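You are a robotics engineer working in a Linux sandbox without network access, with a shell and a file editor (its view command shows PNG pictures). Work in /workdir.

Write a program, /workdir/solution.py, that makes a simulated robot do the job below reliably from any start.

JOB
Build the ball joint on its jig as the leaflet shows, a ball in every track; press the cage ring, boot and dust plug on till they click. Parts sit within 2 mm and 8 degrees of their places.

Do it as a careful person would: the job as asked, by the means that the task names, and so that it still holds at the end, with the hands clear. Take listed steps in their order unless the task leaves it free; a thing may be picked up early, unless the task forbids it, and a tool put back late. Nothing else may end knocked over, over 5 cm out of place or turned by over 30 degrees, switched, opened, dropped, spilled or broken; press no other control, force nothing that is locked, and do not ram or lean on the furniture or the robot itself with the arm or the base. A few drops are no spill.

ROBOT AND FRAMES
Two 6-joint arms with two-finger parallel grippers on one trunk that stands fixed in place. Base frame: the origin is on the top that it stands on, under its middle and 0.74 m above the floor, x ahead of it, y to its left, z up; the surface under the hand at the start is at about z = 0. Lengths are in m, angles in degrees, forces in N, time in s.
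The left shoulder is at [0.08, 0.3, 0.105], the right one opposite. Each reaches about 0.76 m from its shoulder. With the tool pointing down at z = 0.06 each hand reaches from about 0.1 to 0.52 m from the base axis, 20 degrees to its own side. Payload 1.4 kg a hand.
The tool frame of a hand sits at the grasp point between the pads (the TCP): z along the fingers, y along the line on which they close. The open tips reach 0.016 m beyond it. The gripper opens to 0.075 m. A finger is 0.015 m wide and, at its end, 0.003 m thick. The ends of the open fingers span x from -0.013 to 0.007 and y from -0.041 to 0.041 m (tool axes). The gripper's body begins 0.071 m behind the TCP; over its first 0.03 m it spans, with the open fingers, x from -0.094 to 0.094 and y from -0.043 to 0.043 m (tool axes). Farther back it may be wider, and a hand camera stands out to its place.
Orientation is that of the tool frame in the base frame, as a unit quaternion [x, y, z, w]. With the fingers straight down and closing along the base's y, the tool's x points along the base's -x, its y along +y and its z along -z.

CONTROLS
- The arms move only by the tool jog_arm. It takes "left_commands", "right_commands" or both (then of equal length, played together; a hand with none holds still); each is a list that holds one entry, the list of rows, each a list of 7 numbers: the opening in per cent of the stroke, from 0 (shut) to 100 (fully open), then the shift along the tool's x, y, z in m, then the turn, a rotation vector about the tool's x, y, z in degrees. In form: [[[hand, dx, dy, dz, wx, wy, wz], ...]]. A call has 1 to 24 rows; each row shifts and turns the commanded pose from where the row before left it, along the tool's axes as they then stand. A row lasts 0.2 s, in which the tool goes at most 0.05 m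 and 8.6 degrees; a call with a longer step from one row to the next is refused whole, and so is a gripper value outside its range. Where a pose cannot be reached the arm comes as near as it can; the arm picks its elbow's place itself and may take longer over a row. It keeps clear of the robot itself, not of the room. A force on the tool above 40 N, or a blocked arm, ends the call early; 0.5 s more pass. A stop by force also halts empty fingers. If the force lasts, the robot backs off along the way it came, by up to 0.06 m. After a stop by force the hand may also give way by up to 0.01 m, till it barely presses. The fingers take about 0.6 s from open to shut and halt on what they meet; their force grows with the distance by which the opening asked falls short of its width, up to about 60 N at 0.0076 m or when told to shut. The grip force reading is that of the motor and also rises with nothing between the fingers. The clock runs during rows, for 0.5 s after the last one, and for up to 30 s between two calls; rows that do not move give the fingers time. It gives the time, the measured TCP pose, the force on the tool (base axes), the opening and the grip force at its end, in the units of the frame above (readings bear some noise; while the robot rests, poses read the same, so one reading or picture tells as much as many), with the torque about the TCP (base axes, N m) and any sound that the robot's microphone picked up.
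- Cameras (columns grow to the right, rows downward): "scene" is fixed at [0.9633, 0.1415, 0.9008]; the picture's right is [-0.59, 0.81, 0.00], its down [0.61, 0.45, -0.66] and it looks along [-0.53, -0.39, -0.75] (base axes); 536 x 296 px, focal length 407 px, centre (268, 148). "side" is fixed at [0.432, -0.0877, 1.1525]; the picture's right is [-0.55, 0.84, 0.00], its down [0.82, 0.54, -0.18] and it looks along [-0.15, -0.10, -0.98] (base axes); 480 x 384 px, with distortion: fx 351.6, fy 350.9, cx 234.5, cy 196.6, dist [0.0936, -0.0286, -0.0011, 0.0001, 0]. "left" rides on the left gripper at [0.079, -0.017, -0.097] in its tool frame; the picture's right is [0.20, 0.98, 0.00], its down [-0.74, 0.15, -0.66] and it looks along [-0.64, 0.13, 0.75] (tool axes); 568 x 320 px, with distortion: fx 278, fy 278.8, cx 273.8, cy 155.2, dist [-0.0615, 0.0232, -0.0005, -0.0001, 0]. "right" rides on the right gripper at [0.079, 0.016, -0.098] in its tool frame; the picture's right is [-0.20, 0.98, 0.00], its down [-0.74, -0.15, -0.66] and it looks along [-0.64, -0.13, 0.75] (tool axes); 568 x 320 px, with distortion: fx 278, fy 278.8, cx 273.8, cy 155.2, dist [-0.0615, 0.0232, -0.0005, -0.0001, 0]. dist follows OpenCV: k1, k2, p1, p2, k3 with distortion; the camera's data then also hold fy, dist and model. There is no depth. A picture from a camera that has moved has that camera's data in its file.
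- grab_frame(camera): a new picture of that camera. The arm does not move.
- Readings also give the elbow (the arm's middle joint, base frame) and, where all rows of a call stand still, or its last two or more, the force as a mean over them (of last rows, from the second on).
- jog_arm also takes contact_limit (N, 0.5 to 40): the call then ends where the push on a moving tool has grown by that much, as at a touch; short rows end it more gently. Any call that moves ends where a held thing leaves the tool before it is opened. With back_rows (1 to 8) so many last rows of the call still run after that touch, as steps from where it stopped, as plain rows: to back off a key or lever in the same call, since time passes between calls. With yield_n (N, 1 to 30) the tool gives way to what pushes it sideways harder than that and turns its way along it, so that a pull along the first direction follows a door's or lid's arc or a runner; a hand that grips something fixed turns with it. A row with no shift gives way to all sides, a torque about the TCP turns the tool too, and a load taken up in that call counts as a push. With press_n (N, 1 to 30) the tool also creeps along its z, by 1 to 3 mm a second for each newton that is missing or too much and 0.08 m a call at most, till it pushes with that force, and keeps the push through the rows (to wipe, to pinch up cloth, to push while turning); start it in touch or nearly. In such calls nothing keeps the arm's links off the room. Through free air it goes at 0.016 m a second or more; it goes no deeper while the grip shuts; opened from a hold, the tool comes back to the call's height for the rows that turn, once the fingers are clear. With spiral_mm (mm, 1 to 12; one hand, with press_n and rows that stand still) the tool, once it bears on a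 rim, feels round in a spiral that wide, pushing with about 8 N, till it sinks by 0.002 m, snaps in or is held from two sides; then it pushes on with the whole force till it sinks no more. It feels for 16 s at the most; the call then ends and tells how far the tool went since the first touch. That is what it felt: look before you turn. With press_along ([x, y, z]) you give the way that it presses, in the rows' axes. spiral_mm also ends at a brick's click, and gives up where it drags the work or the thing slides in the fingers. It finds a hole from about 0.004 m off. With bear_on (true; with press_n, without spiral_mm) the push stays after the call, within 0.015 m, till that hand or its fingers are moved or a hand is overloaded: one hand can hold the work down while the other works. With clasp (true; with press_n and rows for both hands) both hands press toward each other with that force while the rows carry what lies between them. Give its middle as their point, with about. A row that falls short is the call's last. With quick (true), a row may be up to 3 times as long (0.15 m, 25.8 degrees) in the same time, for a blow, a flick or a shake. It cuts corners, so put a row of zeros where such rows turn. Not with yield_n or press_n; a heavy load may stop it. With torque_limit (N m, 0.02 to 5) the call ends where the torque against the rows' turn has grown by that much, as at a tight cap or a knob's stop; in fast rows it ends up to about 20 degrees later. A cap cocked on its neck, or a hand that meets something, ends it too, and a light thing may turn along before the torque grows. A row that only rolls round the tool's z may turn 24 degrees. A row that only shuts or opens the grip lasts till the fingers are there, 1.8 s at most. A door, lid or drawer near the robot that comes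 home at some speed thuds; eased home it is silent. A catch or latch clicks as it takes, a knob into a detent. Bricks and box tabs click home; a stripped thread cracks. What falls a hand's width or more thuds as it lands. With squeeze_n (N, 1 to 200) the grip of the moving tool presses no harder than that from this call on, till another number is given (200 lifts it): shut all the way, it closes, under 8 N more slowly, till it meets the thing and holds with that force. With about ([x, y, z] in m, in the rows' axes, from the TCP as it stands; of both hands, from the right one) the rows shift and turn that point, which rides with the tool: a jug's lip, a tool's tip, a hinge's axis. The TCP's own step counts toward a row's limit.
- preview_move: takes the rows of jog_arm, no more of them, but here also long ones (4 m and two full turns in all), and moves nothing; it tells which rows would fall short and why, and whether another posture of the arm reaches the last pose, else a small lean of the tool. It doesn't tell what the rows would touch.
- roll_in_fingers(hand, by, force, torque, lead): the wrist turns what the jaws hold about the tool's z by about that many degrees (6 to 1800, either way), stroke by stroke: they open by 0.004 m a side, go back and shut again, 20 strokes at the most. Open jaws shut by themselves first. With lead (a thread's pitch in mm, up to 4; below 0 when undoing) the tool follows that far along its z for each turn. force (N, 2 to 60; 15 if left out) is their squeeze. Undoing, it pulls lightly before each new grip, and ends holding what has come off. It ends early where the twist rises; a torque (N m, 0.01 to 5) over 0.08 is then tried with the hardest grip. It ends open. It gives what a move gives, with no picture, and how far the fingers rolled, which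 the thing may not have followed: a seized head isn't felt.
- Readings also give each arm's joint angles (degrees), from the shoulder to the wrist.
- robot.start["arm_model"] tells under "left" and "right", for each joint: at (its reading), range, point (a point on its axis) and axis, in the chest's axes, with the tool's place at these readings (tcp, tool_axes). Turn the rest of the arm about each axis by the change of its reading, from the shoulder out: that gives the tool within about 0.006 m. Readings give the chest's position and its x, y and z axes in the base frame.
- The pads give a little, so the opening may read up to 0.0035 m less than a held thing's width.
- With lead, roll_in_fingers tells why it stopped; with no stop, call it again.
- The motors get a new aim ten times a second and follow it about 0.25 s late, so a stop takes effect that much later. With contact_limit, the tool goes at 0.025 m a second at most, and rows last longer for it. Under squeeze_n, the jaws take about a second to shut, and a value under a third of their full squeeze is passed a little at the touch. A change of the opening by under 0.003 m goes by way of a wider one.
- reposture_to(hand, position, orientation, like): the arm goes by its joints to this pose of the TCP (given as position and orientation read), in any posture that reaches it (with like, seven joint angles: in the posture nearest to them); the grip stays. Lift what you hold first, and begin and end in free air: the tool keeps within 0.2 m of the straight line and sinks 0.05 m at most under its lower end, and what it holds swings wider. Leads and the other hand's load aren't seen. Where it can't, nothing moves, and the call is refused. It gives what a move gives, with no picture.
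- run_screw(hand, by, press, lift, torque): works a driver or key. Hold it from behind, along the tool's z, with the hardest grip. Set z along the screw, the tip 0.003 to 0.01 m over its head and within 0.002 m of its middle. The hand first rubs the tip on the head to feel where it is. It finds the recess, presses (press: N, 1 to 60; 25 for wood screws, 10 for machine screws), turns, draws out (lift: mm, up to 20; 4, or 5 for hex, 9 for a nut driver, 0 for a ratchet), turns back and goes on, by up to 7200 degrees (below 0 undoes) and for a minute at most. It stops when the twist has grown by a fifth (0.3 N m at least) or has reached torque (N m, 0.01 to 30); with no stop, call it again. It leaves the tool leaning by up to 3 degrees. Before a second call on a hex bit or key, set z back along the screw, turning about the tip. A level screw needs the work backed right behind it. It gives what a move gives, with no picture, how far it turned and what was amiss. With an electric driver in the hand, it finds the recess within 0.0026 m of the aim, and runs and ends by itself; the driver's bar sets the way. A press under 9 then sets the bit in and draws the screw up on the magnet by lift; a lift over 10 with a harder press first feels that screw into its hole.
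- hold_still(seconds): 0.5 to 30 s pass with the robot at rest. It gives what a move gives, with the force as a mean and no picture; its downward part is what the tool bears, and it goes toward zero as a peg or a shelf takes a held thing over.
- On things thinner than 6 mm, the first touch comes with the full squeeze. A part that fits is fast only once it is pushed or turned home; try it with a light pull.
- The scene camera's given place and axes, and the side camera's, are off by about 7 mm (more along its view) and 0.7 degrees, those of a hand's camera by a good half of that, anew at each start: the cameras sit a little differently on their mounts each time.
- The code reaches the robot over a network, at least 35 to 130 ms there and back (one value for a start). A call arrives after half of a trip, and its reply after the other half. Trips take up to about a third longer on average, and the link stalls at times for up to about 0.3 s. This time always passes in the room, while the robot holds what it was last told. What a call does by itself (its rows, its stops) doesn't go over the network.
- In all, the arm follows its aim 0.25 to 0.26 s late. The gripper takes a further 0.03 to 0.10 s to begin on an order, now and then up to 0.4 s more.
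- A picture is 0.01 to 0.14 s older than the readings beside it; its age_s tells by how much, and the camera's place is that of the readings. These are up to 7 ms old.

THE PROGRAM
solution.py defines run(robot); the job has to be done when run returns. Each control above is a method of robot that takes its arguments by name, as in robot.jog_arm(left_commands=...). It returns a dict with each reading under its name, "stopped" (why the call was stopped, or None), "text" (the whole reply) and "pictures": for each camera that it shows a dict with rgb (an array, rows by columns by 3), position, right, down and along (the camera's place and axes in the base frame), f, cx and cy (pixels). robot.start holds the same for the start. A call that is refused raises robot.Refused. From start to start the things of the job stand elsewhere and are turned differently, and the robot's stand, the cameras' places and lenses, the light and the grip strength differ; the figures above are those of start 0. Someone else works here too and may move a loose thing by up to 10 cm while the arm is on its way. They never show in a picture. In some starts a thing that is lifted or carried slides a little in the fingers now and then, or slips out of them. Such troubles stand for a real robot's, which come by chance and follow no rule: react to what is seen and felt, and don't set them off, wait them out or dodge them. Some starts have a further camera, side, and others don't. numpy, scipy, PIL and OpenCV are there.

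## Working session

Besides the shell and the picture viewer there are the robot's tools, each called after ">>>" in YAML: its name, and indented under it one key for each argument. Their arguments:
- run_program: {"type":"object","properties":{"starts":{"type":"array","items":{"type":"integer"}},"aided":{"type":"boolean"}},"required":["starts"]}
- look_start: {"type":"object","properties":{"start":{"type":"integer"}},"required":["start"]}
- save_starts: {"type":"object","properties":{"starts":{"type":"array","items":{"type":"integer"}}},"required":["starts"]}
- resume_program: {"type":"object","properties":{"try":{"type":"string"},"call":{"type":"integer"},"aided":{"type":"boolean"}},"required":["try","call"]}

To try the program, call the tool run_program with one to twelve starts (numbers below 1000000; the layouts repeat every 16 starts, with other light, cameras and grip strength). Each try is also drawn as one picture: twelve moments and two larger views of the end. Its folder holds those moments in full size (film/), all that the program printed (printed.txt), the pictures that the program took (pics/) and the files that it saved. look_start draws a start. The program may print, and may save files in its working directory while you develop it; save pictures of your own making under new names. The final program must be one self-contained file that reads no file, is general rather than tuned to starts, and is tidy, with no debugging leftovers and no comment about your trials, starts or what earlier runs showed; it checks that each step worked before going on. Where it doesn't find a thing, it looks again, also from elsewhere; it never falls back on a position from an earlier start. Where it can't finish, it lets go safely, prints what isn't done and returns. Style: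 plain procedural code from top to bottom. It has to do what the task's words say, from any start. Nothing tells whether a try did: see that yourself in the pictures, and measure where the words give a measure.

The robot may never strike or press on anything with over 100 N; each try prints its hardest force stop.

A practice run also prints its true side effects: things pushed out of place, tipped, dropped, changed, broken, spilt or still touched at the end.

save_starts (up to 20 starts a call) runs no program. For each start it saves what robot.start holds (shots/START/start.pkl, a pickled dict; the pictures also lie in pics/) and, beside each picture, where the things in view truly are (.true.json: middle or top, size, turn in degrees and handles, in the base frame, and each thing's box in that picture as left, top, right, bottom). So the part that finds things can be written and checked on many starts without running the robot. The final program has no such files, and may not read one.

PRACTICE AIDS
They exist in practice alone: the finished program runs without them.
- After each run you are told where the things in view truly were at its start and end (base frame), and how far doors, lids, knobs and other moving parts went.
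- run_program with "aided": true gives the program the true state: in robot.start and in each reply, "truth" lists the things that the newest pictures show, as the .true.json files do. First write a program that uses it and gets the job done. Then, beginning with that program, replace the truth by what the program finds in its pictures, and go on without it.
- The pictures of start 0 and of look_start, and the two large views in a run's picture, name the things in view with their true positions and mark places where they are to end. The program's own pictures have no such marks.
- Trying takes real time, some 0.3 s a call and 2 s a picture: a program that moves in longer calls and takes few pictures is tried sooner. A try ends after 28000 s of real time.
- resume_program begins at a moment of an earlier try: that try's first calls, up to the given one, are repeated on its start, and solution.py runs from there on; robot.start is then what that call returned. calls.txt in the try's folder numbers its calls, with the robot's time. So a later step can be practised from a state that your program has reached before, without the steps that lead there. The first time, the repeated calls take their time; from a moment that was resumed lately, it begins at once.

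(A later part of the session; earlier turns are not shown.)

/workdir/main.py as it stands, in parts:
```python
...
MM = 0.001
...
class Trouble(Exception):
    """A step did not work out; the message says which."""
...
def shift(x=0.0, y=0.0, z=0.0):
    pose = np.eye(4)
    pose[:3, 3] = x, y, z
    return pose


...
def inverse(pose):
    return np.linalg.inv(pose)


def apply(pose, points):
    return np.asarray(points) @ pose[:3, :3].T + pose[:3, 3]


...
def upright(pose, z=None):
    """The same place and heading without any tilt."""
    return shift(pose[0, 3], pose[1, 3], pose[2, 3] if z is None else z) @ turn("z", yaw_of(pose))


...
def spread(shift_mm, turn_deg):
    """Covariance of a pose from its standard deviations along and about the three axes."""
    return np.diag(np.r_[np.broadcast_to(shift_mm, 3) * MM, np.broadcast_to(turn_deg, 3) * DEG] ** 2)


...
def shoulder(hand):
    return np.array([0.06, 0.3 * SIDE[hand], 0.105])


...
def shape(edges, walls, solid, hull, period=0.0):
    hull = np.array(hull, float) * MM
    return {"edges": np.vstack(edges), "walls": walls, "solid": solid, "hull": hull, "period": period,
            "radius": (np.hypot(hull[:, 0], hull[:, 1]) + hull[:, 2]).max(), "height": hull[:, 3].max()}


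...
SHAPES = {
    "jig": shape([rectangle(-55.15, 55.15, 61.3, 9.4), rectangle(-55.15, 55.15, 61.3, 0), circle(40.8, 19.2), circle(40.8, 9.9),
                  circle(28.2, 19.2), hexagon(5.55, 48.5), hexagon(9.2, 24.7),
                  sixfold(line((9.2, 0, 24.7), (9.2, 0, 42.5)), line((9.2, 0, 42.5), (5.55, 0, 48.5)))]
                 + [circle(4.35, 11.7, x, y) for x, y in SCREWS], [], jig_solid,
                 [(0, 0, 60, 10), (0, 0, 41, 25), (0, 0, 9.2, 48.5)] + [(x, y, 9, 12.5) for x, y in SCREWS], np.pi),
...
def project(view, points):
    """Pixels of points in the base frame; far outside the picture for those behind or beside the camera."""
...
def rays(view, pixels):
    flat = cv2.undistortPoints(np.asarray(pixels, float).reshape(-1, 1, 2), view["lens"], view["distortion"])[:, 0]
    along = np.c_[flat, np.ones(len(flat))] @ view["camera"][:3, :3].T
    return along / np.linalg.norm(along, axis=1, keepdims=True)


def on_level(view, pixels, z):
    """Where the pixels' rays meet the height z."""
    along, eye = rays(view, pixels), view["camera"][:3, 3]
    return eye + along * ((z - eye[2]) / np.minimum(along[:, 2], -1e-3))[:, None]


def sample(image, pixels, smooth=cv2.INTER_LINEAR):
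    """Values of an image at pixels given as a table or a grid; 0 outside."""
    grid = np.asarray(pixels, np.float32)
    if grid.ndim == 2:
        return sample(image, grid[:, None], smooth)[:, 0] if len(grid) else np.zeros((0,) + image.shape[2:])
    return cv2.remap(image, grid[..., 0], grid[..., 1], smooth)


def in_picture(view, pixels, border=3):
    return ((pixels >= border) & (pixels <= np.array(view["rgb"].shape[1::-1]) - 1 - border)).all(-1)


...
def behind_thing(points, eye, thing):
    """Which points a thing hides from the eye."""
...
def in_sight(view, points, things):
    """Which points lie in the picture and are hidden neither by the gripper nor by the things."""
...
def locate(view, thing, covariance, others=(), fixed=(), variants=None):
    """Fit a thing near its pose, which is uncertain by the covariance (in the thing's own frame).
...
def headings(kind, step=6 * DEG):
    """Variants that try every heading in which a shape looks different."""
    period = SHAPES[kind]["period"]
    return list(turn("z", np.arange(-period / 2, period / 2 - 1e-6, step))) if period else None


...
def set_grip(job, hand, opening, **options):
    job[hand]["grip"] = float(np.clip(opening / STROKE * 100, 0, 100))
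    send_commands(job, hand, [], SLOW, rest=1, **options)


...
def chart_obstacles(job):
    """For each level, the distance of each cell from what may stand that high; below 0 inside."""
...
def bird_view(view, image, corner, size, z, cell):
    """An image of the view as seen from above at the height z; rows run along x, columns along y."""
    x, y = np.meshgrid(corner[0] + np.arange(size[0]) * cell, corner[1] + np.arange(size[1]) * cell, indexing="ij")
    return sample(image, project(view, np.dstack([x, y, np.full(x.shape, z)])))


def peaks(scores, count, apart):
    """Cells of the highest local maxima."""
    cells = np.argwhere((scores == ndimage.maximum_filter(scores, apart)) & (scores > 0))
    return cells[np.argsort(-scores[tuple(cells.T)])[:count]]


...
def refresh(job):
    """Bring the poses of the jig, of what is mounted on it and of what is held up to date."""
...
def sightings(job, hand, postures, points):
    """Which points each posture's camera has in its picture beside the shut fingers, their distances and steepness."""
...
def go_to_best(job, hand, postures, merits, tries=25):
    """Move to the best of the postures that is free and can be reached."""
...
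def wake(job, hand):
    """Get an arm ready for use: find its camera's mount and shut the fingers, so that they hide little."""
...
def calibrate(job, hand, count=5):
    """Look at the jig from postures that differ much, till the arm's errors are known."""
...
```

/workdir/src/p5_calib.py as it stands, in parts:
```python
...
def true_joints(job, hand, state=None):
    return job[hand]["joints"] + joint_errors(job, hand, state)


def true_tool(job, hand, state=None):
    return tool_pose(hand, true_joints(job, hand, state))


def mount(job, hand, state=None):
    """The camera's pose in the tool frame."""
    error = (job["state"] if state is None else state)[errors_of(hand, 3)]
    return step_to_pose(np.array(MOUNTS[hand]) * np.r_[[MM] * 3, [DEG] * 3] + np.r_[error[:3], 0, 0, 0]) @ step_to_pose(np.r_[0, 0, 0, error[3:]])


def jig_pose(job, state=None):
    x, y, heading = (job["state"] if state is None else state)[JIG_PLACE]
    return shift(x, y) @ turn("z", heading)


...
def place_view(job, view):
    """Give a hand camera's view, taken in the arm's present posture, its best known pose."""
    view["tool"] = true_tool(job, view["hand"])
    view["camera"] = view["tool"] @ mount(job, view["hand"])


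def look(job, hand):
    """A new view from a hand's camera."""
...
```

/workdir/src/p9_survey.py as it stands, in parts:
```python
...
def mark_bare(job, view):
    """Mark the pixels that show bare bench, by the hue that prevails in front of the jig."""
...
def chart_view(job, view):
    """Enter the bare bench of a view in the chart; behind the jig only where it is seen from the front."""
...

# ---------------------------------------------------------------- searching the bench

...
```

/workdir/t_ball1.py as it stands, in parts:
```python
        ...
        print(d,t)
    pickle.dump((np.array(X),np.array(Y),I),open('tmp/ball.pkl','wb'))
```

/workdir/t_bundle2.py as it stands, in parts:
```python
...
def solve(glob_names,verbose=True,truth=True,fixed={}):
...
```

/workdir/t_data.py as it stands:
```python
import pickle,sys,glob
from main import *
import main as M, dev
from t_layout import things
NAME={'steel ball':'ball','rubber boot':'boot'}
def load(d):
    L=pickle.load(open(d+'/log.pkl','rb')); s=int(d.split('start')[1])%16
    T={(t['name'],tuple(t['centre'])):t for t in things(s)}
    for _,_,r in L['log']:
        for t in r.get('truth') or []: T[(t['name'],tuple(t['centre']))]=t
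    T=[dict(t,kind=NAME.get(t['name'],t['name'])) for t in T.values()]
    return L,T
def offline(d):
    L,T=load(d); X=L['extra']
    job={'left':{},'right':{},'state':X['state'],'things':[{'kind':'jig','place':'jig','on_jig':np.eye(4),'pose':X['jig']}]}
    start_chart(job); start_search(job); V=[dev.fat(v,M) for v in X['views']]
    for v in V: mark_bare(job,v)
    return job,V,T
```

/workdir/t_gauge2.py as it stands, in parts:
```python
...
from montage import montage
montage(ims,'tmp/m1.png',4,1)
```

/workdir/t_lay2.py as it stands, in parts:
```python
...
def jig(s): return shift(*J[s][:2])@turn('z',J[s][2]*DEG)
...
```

```bash
cd /workdir
cat > t_ball3.py <<'EOF'
from t_data import *
import time
from t_lay2 import jig
def ball_cues(view, z=0.01):
    height, width = view["rgb"].shape[:2]
    pixels = np.dstack(np.meshgrid(np.arange(width), np.arange(height))).astype(np.float32)
    eye, along = view["camera"][:3, 3], rays(view, pixels).reshape(height, width, 3)
    distance = (z - eye[2]) / np.minimum(along[..., 2], -1e-3)
    across = np.cross(along, [0, 0, 1]); across /= np.linalg.norm(across, axis=2, keepdims=True)
    right, up = (np.float32(project(view, eye + along * distance[..., None] + 7.5 * MM * axis) - pixels) for axis in (across, np.cross(across, along)))
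    outward = [right * np.float32(np.cos(a)) + up * np.float32(np.sin(a)) for a in np.arange(16) * np.pi / 8]
    def ring(image, size): return np.array([sample(image, pixels + size * o) for o in outward])
    g = ring(view["grain"], 1.0)
    round_ = 0
    for k in range(16):
        t = outward[(k + 4) % 16]; n2 = (t ** 2).sum(2) + 1e-9
        round_ = round_ + (g[k][..., 0] * (t[..., 1] ** 2 - t[..., 0] ** 2) - 2 * g[k][..., 1] * t[..., 0] * t[..., 1]) / n2 / 16
    hu=view['hues']; grey=hu[...,2]
    busy = view["energy"] / (view["energy"] + 30)
    benchlike=np.exp(-(hu[...,0]/.03)**2-(hu[...,1]/.07)**2).astype('float32')
    blue=np.clip((hu[...,1]-.3)*3,0,1); white=np.clip((hu[...,2]-.25)*5,0,1)
    steel=np.exp(-((hu[...,0]+.025)/.035)**2-((hu[...,1]+.03)/.12)**2).astype('float32')
    rim, out, core = ring(grey, 0.78), ring(grey, 1.5), ring(grey, 0.3)
    bo=ring(busy,1.7); bi=ring(busy,.55)
    l=np.log(view['tones'].mean(2))*2; c2=np.concatenate([ring(l,.25),ring(l,.5)])
    F = dict(round=round_, bin=bi.mean(0), bout=bo.mean(0), brim=ring(busy,1.0).mean(0), shine=np.tanh((core.max(0) - rim.mean(0))*2), cm=np.tanh((core.mean(0) - rim.mean(0))*3), dark=np.tanh(np.median(out - rim, 0)*3),
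       rimsd=np.tanh(rim.std(0)*3), steel=ring(steel,.4).mean(0), bench=ring(benchlike,1.7).mean(0), blue=ring(blue,1.7).mean(0), blue_in=ring(blue,.7).mean(0), white=ring(white,1.7).mean(0), white_in=ring(white,.75).mean(0),
       bench_in=ring(benchlike,.3).mean(0), cmax=np.tanh(c2.max(0)-np.median(c2,0)), cmin=np.tanh(np.median(c2,0)-c2.min(0)), lvl=np.tanh(core.mean(0))**2, dist=np.minimum(distance,.6), b13=ring(busy,1.3).mean(0))
    valid = (distance < 0.55) & (cv2.dilate(np.uint8(view["fingers"]), np.ones((9, 9))) == 0) & in_picture(view, pixels, 10)
    return F, valid, distance
if __name__=='__main__':
    X=[];Y=[];I=[]
    for d in sorted(glob.glob('runs/009_*')):
        job,V,T=offline(d); B=np.array([t['centre'] for t in T if t['kind']=='ball'])
        known=job['things']+[{'kind':t['kind'],'pose':shift(*t['centre'][:2])} for t in T if t['kind'] in SHAPES and t['kind']!='ball']
        for vi,v in enumerate(V):
            t=time.time(); F,valid,D=ball_cues(v); t=time.time()-t
            s=(F['round']+0.7*F['bin']-0.7*F['bout']+0.4*F['shine']+0.2*F['dark']-F['blue_in'])*valid
            c=peaks(s,40,7); px=c[:,::-1]; R=rays(v,px); e=v['camera'][:3,3]
            off=np.linalg.norm(np.cross(R[:,None],B-e),axis=2); y=np.zeros(len(c))
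            for b in range(len(B)):
                near=np.nonzero(off[:,b]<0.018)[0]
                if len(near): y[near[y[near]==0]]=-1; y[near[0]]=1
            P=on_level(v,px,.0175); hid=np.zeros(len(c),bool)
            for th in known:
                hid|=behind_thing(P,e,th)
                if th['kind']!='jig':
                    for zz in (.01,.02,.03): hid|=np.linalg.norm(on_level(v,px,zz)[:,:2]-th['pose'][:2,3],axis=1)<SHAPES[th['kind']]['radius']+.012
            for k in range(len(c)):
                if hid[k]: continue
                a=R[k]; r=np.cross(a,[0,0,1]); r/=np.linalg.norm(r); dn=np.cross(a,r); g=np.linspace(-.02,.02,48)
                im=sample(v['rgb'],project(v,e+a*D[tuple(c[k])]+g[None,:,None]*r+g[:,None,None]*dn),cv2.INTER_CUBIC)
                if y[k]>=0: X.append([f[tuple(c[k])] for f in F.values()]); Y.append(y[k]); I.append(im)
    pickle.dump((np.array(X),np.array(Y),I,list(F)),open('tmp/ball.pkl','wb')); print(t)
EOF
cat > t_ball4.py <<'EOF'
import pickle,numpy as np,cv2,sys
np.set_printoptions(suppress=True,precision=2,linewidth=200)
X,Y,I,N=pickle.load(open('tmp/ball.pkl','rb'))
def fit(ids):
    A=np.c_[X[:,ids],np.ones(len(Y))]; w=np.zeros(A.shape[1]); lam=np.r_[np.full(len(ids),.03),0]
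    for _ in range(25):
        p=1/(1+np.exp(-A@w)); w-=np.linalg.solve((A*(p*(1-p))[:,None]).T@A+np.diag(lam+1e-6),A.T@(p-Y)+lam*w)
    s=A@w; return w,s,np.log1p(np.exp(-s*(2*Y-1))).sum()
ids=[]
for k in range(12):
    j=min((j for j in range(len(N)) if j not in ids),key=lambda j:fit(ids+[j])[2]); ids.append(j); w,s,l=fit(ids)
    print(N[j],'%.0f'%l,'rec %.2f fp %d'%((s[Y==1]>0).mean(),(s[Y==0]>0).sum()),'rec %.2f fp %d'%((s[Y==1]>-2).mean(),(s[Y==0]>-2).sum()))
print(dict(zip([N[j] for j in ids]+['1'],w.round(1).tolist())),len(Y),Y.sum())
P=np.nonzero(Y==1)[0]; P=P[np.argsort(s[P])][:40]
Q=np.nonzero(Y==0)[0]; Q=Q[np.argsort(-s[Q])][:40]
def cell(k):
    im=cv2.resize(I[k],(64,64),interpolation=cv2.INTER_CUBIC); cv2.putText(im,'%.0f'%s[k],(1,10),0,.35,(255,0,0),1); return im
ids=list(P)+list(Q)
cv2.imwrite('tmp/m1.png',np.vstack([np.hstack([cell(k) for k in ids[i:i+20]]) for i in range(0,80,20)])[...,::-1])
EOF
python3 t_ball3.py && python3 t_ball4.py
```

```text
0.4895145893096924
round 447 rec 0.60 fp 35 rec 0.87 fp 302
bench 257 rec 0.79 fp 17 rec 0.88 fp 169
lvl 198 rec 0.83 fp 12 rec 0.94 fp 114
white_in 180 rec 0.85 fp 13 rec 0.96 fp 91
blue_in 165 rec 0.86 fp 14 rec 0.96 fp 83
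bin 148 rec 0.89 fp 12 rec 0.96 fp 67
dist 139 rec 0.89 fp 9 rec 0.96 fp 63
blue 133 rec 0.91 fp 7 rec 0.96 fp 59
cmax 129 rec 0.90 fp 7 rec 0.96 fp 54
bench_in 127 rec 0.90 fp 6 rec 0.96 fp 55
white 124 rec 0.90 fp 5 rec 0.97 fp 54
bout 122 rec 0.91 fp 7 rec 0.97 fp 57
{'round': 13.7, 'bench': 6.6, 'lvl': -8.6, 'white_in': -6.2, 'blue_in': -15.6, 'bin': 6.1, 'dist': -4.1, 'blue': 3.4, 'cmax': 3.1, 'bench_in': 1.7, 'white': -8.0, 'bout': -2.7, '1': -12.5} 2769 282.0
```

View /workdir/tmp/m1.png

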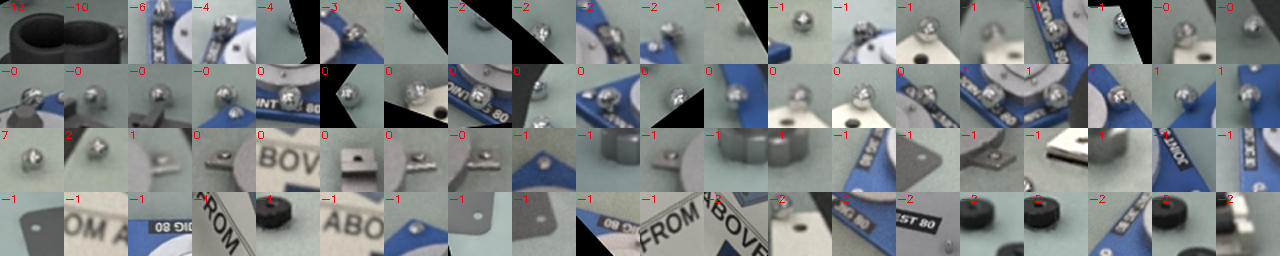

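```bash
cd /workdir && python3 - <<'EOF'
p='src/p9_survey.py'; s=open(p).read()
a=s.index('# ---------------------------------------------------------------- searching the bench')
s=s[:a]+'''# ---------------------------------------------------------------- spotting parts
#
# A thing on the bench carries a merit, which tells how sure it is that the thing is there.

RIMS = {"outer race": [(39.5, 25.6), (39.5, 0)], "ball cage": [(27.85, 0), (23.7, 2.7)],
        "inner race": [(15.15, 33), (8.8, 33), (22.35, 19.6)], "cage ring": [(27.6, 11), (23.8, 11), (27.6, 0)],
        "boot": [(43.3, 0), (43.3, 7), (15.6, 69), (11.1, 69)], "dust plug": [(14.85, 11), (7.4, 28.6)]}
LEAST_SCORE = {"outer race": 0.5, "ball cage": 0.55, "inner race": 0.4, "cage ring": 0.62, "boot": 0.52, "dust plug": 0.5}
BALL, PLATE = 7.5 * MM, 10 * MM


def rim_matches(view, kinds):
    """Places on the bench at which the picture shows circles like those of these kinds of part."""
    cell, layers, found = 0.002, {}, []
    corner = view["camera"][:2, 3] + view["camera"][:2, 2] * 0.3 - 0.45
    image = np.dstack([view["tones"], view["energy"] / (view["energy"] + 16) * ~view["fingers"]])
    x, y = np.meshgrid(*[np.arange(-25, 26) * cell / MM] * 2, indexing="ij")
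    waves = np.cos(2 * np.arctan2(y, x)), np.sin(2 * np.arctan2(y, x))
    for kind in kinds:
        total = 0
        for radius, z in RIMS[kind]:
            if z not in layers:
                flat = bird_view(view, image, corner, (450, 450), z * MM, cell)
                gx, gy = cv2.Sobel(flat[..., :3], -1, 0, 1), cv2.Sobel(flat[..., :3], -1, 1, 0)
                weight = flat[..., 3] / ((gx * gx + gy * gy).sum(2) + 1)
                layers[z] = (gx * gx - gy * gy).sum(2) * weight, 2 * (gx * gy).sum(2) * weight
            band = np.exp(-((np.hypot(x, y) - radius) / 1.8) ** 2)
            for layer, wave in zip(layers[z], waves):
                total = total + cv2.filter2D(layer, -1, np.float32(band * wave / band.sum())) / len(RIMS[kind])
        found += [(kind, corner + peak * cell) for peak in peaks(total, 3, 11) if total[tuple(peak)] > 0.15]
    return found


def part_merit(view, kind, fit):
    """Above 0 if a fit is good enough, and in the right colours, to be such a part."""
    if fit is None or fit["points"] < 45:
        return -1.0
    green, blue, _ = sample(view["hues"], project(view, apply(fit["pose"], fit["edges"][:, :3]))).T
    if kind == "dust plug":
        coloured = np.median(green) < -0.12
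    elif kind == "boot":
        coloured = np.percentile(blue, 15) < -0.2
    elif kind == "cage ring" or kind == "ball cage":
        coloured = np.median(green) > -0.12 and np.median(blue) < 0.15
    else:
        coloured = np.median(green) > -0.12 and abs(np.median(blue)) < 0.2
    return fit["score"] - LEAST_SCORE[kind] if coloured else -1.0


def ball_cues(view, middles):
    """What speaks for and against a ball with its middle at each point of a grid."""
    pixels, toward = np.float32(project(view, middles)), middles - view["camera"][:3, 3]
    across = np.cross(toward, [1e-6, 0, 1])
    right, up = (np.float32(project(view, middles + BALL * axis / np.linalg.norm(axis, axis=-1, keepdims=True)) - pixels)
                 for axis in (across, np.cross(across, toward)))
    outward = [right * np.float32(np.cos(a)) + up * np.float32(np.sin(a)) for a in np.arange(16) * np.pi / 8]

    def ring(image, size):
        return sum(sample(image, pixels + size * way) for way in outward) / len(outward)

    outlined = 0
    for way, tangent in zip(outward, outward[4:] + outward[:4]):
        u, v = np.moveaxis(tangent, -1, 0)
        outlined = outlined + (sample(view["grain"], pixels + way) * np.dstack([v * v - u * u, -2 * u * v])).sum(2) / (u * u + v * v + 1e-9)
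    green, blue, light = cv2.split(view["hues"])
    bench, plate = np.exp(-(green / 0.03) ** 2 - (blue / 0.07) ** 2), np.clip((blue - 0.3) * 3, 0, 1)
    busy = view["energy"] / (view["energy"] + 30)
    return np.dstack([outlined / len(outward), ring(bench, 1.7), ring(plate, 1.7), ring(plate, 0.7), ring(busy, 0.55),
                      ring(np.clip((light - 0.25) * 5, 0, 1), 0.75), np.tanh(ring(light, 0.3)) ** 2, np.ones(pixels.shape[:2])])


def ball_odds(view, middles):
    """Log odds for a ball at each point of a grid."""
    return ball_cues(view, middles) @ [14.0, 7.0, 3.5, -15.0, 6.5, -6.5, -8.0, -13.5]


def over_plate(job, points):
    return (abs(apply(inverse(jig_pose(job)), points)[..., :2]) < [0.056, 0.062]).all(-1)


def spot_balls(job, view):
    """Places and log odds of what looks like a ball and is no other known thing."""
    height, width = view["rgb"].shape[:2]
    pixels, eye = np.dstack(np.meshgrid(np.arange(width), np.arange(height))), view["camera"][:3, 3]
    low, high = on_level(view, pixels, BALL), on_level(view, pixels, BALL + PLATE)
    middles = np.where(over_plate(job, high)[:, None], high, low).reshape(height, width, 3)
    usable = (np.linalg.norm(middles - eye, axis=2) < 0.55) & in_picture(view, pixels, 10)
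    usable &= cv2.dilate(np.uint8(view["fingers"]), np.ones((9, 9))) == 0
    odds = ball_odds(view, middles)
    cells = tuple(peaks((odds + 2) * usable, 12, 13).T)
    points, odds = middles[cells], odds[cells]
    for thing in job["things"]:
        if thing["kind"] != "ball":
            size = 0.044 if thing["kind"] == "jig" else SHAPES[thing["kind"]]["radius"] + (thing["place"] == "bench") * 8 * MM
            apart = (np.linalg.norm((points - thing["pose"][:3, 3])[:, :2], axis=1) > size) & ~behind_thing(points, eye, thing)
            points, odds = points[apart], odds[apart]
    return zip(points, odds)


def forget(job, thing):
    job["things"] = [other for other in job["things"] if other is not thing]


def on_bench(job, kind=None):
    return [thing for thing in job["things"] if thing["place"] == "bench" and kind in (None, thing["kind"])]


def near(job, pose, distance):
    return [thing for thing in on_bench(job) if np.linalg.norm((thing["pose"] - pose)[:2, 3]) < distance]


def enter_parts(job, view):
    """Enter the parts that a view shows; where two claim the same place, the better fit stays."""
    used = [thing["kind"] for thing in job["things"] if thing["place"] != "bench"]
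    for kind, place in rim_matches(view, [kind for kind in RIMS if kind not in used]):
        pose = shift(*place)
        distance = np.linalg.norm(pose[:3, 3] - view["camera"][:3, 3])
        if distance > 0.6 or over_plate(job, pose[:3, 3]):
            continue
        fit = locate(view, {"kind": kind, "pose": pose}, spread((3, 3, 3), (1, 1, 6)), job["things"][:1], variants=headings(kind, 10 * DEG))
        merit = part_merit(view, kind, fit)
        if merit > 0:
            merit *= min(1.0, fit["points"] / len(SHAPES[kind]["edges"]) * 2.5)
            rivals = near(job, pose, SHAPES[kind]["radius"] + 8 * MM)
            if all(rival["kind"] == "ball" or rival["score"] + rival["merit"] < fit["score"] + merit for rival in rivals):
                for rival in rivals:
                    forget(job, rival)
                job["things"].append({"kind": kind, "place": "bench", "pose": upright(fit["pose"], 0.0), "merit": merit, "score": fit["score"]})


def enter_balls(job, view):
    """Enter the balls that a view shows, and doubt those that it should show and does not."""
    eye, missed = view["camera"][:3, 3], on_bench(job, "ball")
    for middle, odds in spot_balls(job, view):
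        pose, merit = shift(*middle) @ shift(z=-BALL), min(odds + 1.5, 5) / 20
        known = [ball for ball in near(job, pose, 0.02) if ball["kind"] == "ball"]
        if not known:
            job["things"].append({"kind": "ball", "place": "bench", "pose": pose, "merit": merit})
        elif any(known[0] is ball for ball in missed):
            known[0].update(pose=(known[0]["pose"] + pose) / 2 if merit > 0.1 else known[0]["pose"], merit=min(known[0]["merit"] + merit, 0.5))
            missed = [ball for ball in missed if ball is not known[0]]
    for ball in missed:
        rim = ball["pose"][:3, 3] + np.array([(-14, 0, 8), (14, 0, 8), (0, -14, 8), (0, 14, 8)]) * MM
        if np.linalg.norm(rim[0] - eye) < 0.45 and in_sight(view, rim, [thing for thing in job["things"] if thing is not ball]).all():
            ball["merit"] -= 0.1
        if ball["merit"] <= 0:
            forget(job, ball)


# ---------------------------------------------------------------- searching the bench

SURE = 0.12


def start_search(job):
    """Spots on the bench, each with the chance that a part lies there unseen."""
    x, y = (grid.ravel() for grid in np.meshgrid(np.arange(-0.4, 0.33, 0.03), np.arange(-0.6, 0.61, 0.03)))
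    spots = apply(jig_pose(job), np.c_[x, y, 0 * x])
    within = np.min([np.linalg.norm(spots - shoulder(hand), axis=1) for hand in SIDE], 0) < 0.72
    job["spots"] = spots[within]
    job["front spots"] = spots[(abs(x + 0.04) < 0.2) & (abs(y) < 0.45) & (np.hypot(x, y) > 0.09)]
    job["doubt"] = (np.exp(-(np.hypot(x, y) / 0.36) ** 2) * np.where((x > LEAFLET_LINE) | (x < -0.3), 0.4, 1))[within]


def insight(job, hand, postures):
    """The chance that each posture's picture reveals a ball on each spot."""
    seen, distances, steepness = sightings(job, hand, postures, job["spots"])
    return seen * np.interp(distances, [0.3, 0.45, 0.65], [0.85, 0.55, 0.0]) * np.interp(steepness, [0.25, 0.55], [0.3, 1])


def observe(job, view):
    """Take in all that a view shows of the bench."""
    refresh(job)
    mark_bare(job, view)
    chart_view(job, view)
    enter_parts(job, view)
    enter_balls(job, view)
    chart_obstacles(job)
    job["doubt"] = job["doubt"] * (1 - insight(job, view["hand"], view["joints"][None])[0])


def make_ready(job, hand):
    """Correct an arm's readings before its first use, and take in what its camera saw meanwhile."""
    if "calibrated" not in job[hand]:
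        for view in calibrate(job, hand):
            observe(job, view)


def search_once(job, hands):
    """Look at the bench from where most is to be learnt."""
    choices = []
    for hand in hands:
        wake(job, hand)
        bank = job[hand]["bank"]
        merits = insight(job, hand, bank) @ job["doubt"] / (1 + 0.08 * abs(bank - true_joints(job, hand)).max(1))
        choices.append((merits.max() * (1 if "calibrated" in job[hand] else 0.4), hand, merits))
    for _, hand, merits in sorted(choices, key=lambda choice: -choice[0]):
        take_turn(job, hand)
        set_grip(job, hand, NEARLY_SHUT)
        if go_to_best(job, hand, job[hand]["bank"], merits):
            observe(job, look(job, hand))
            return
    raise Trouble("no arm can get to a place to look from")


def missing(job):
    """The kinds of which too few have been found."""
    sure = [thing["kind"] for thing in job["things"] if thing["place"] != "bench" or thing["merit"] > SURE * (thing["kind"] == "ball")]
    return [kind for kind in RIMS if kind not in sure] + ["ball"] * (6 - sure.count("ball"))
'''
open(p,'w').write(s)
p='src/p5_calib.py'; s=open(p).read()
s=s.replace('''    view["tool"] = true_tool(job, view["hand"])
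    view["camera"] = view["tool"] @ mount(job, view["hand"])
''','''    view["joints"], view["tool"] = true_joints(job, view["hand"]), true_tool(job, view["hand"])
    view["camera"] = view["tool"] @ mount(job, view["hand"])
''')
open(p,'w').write(s)
EOF
```

```text
(no output)
```

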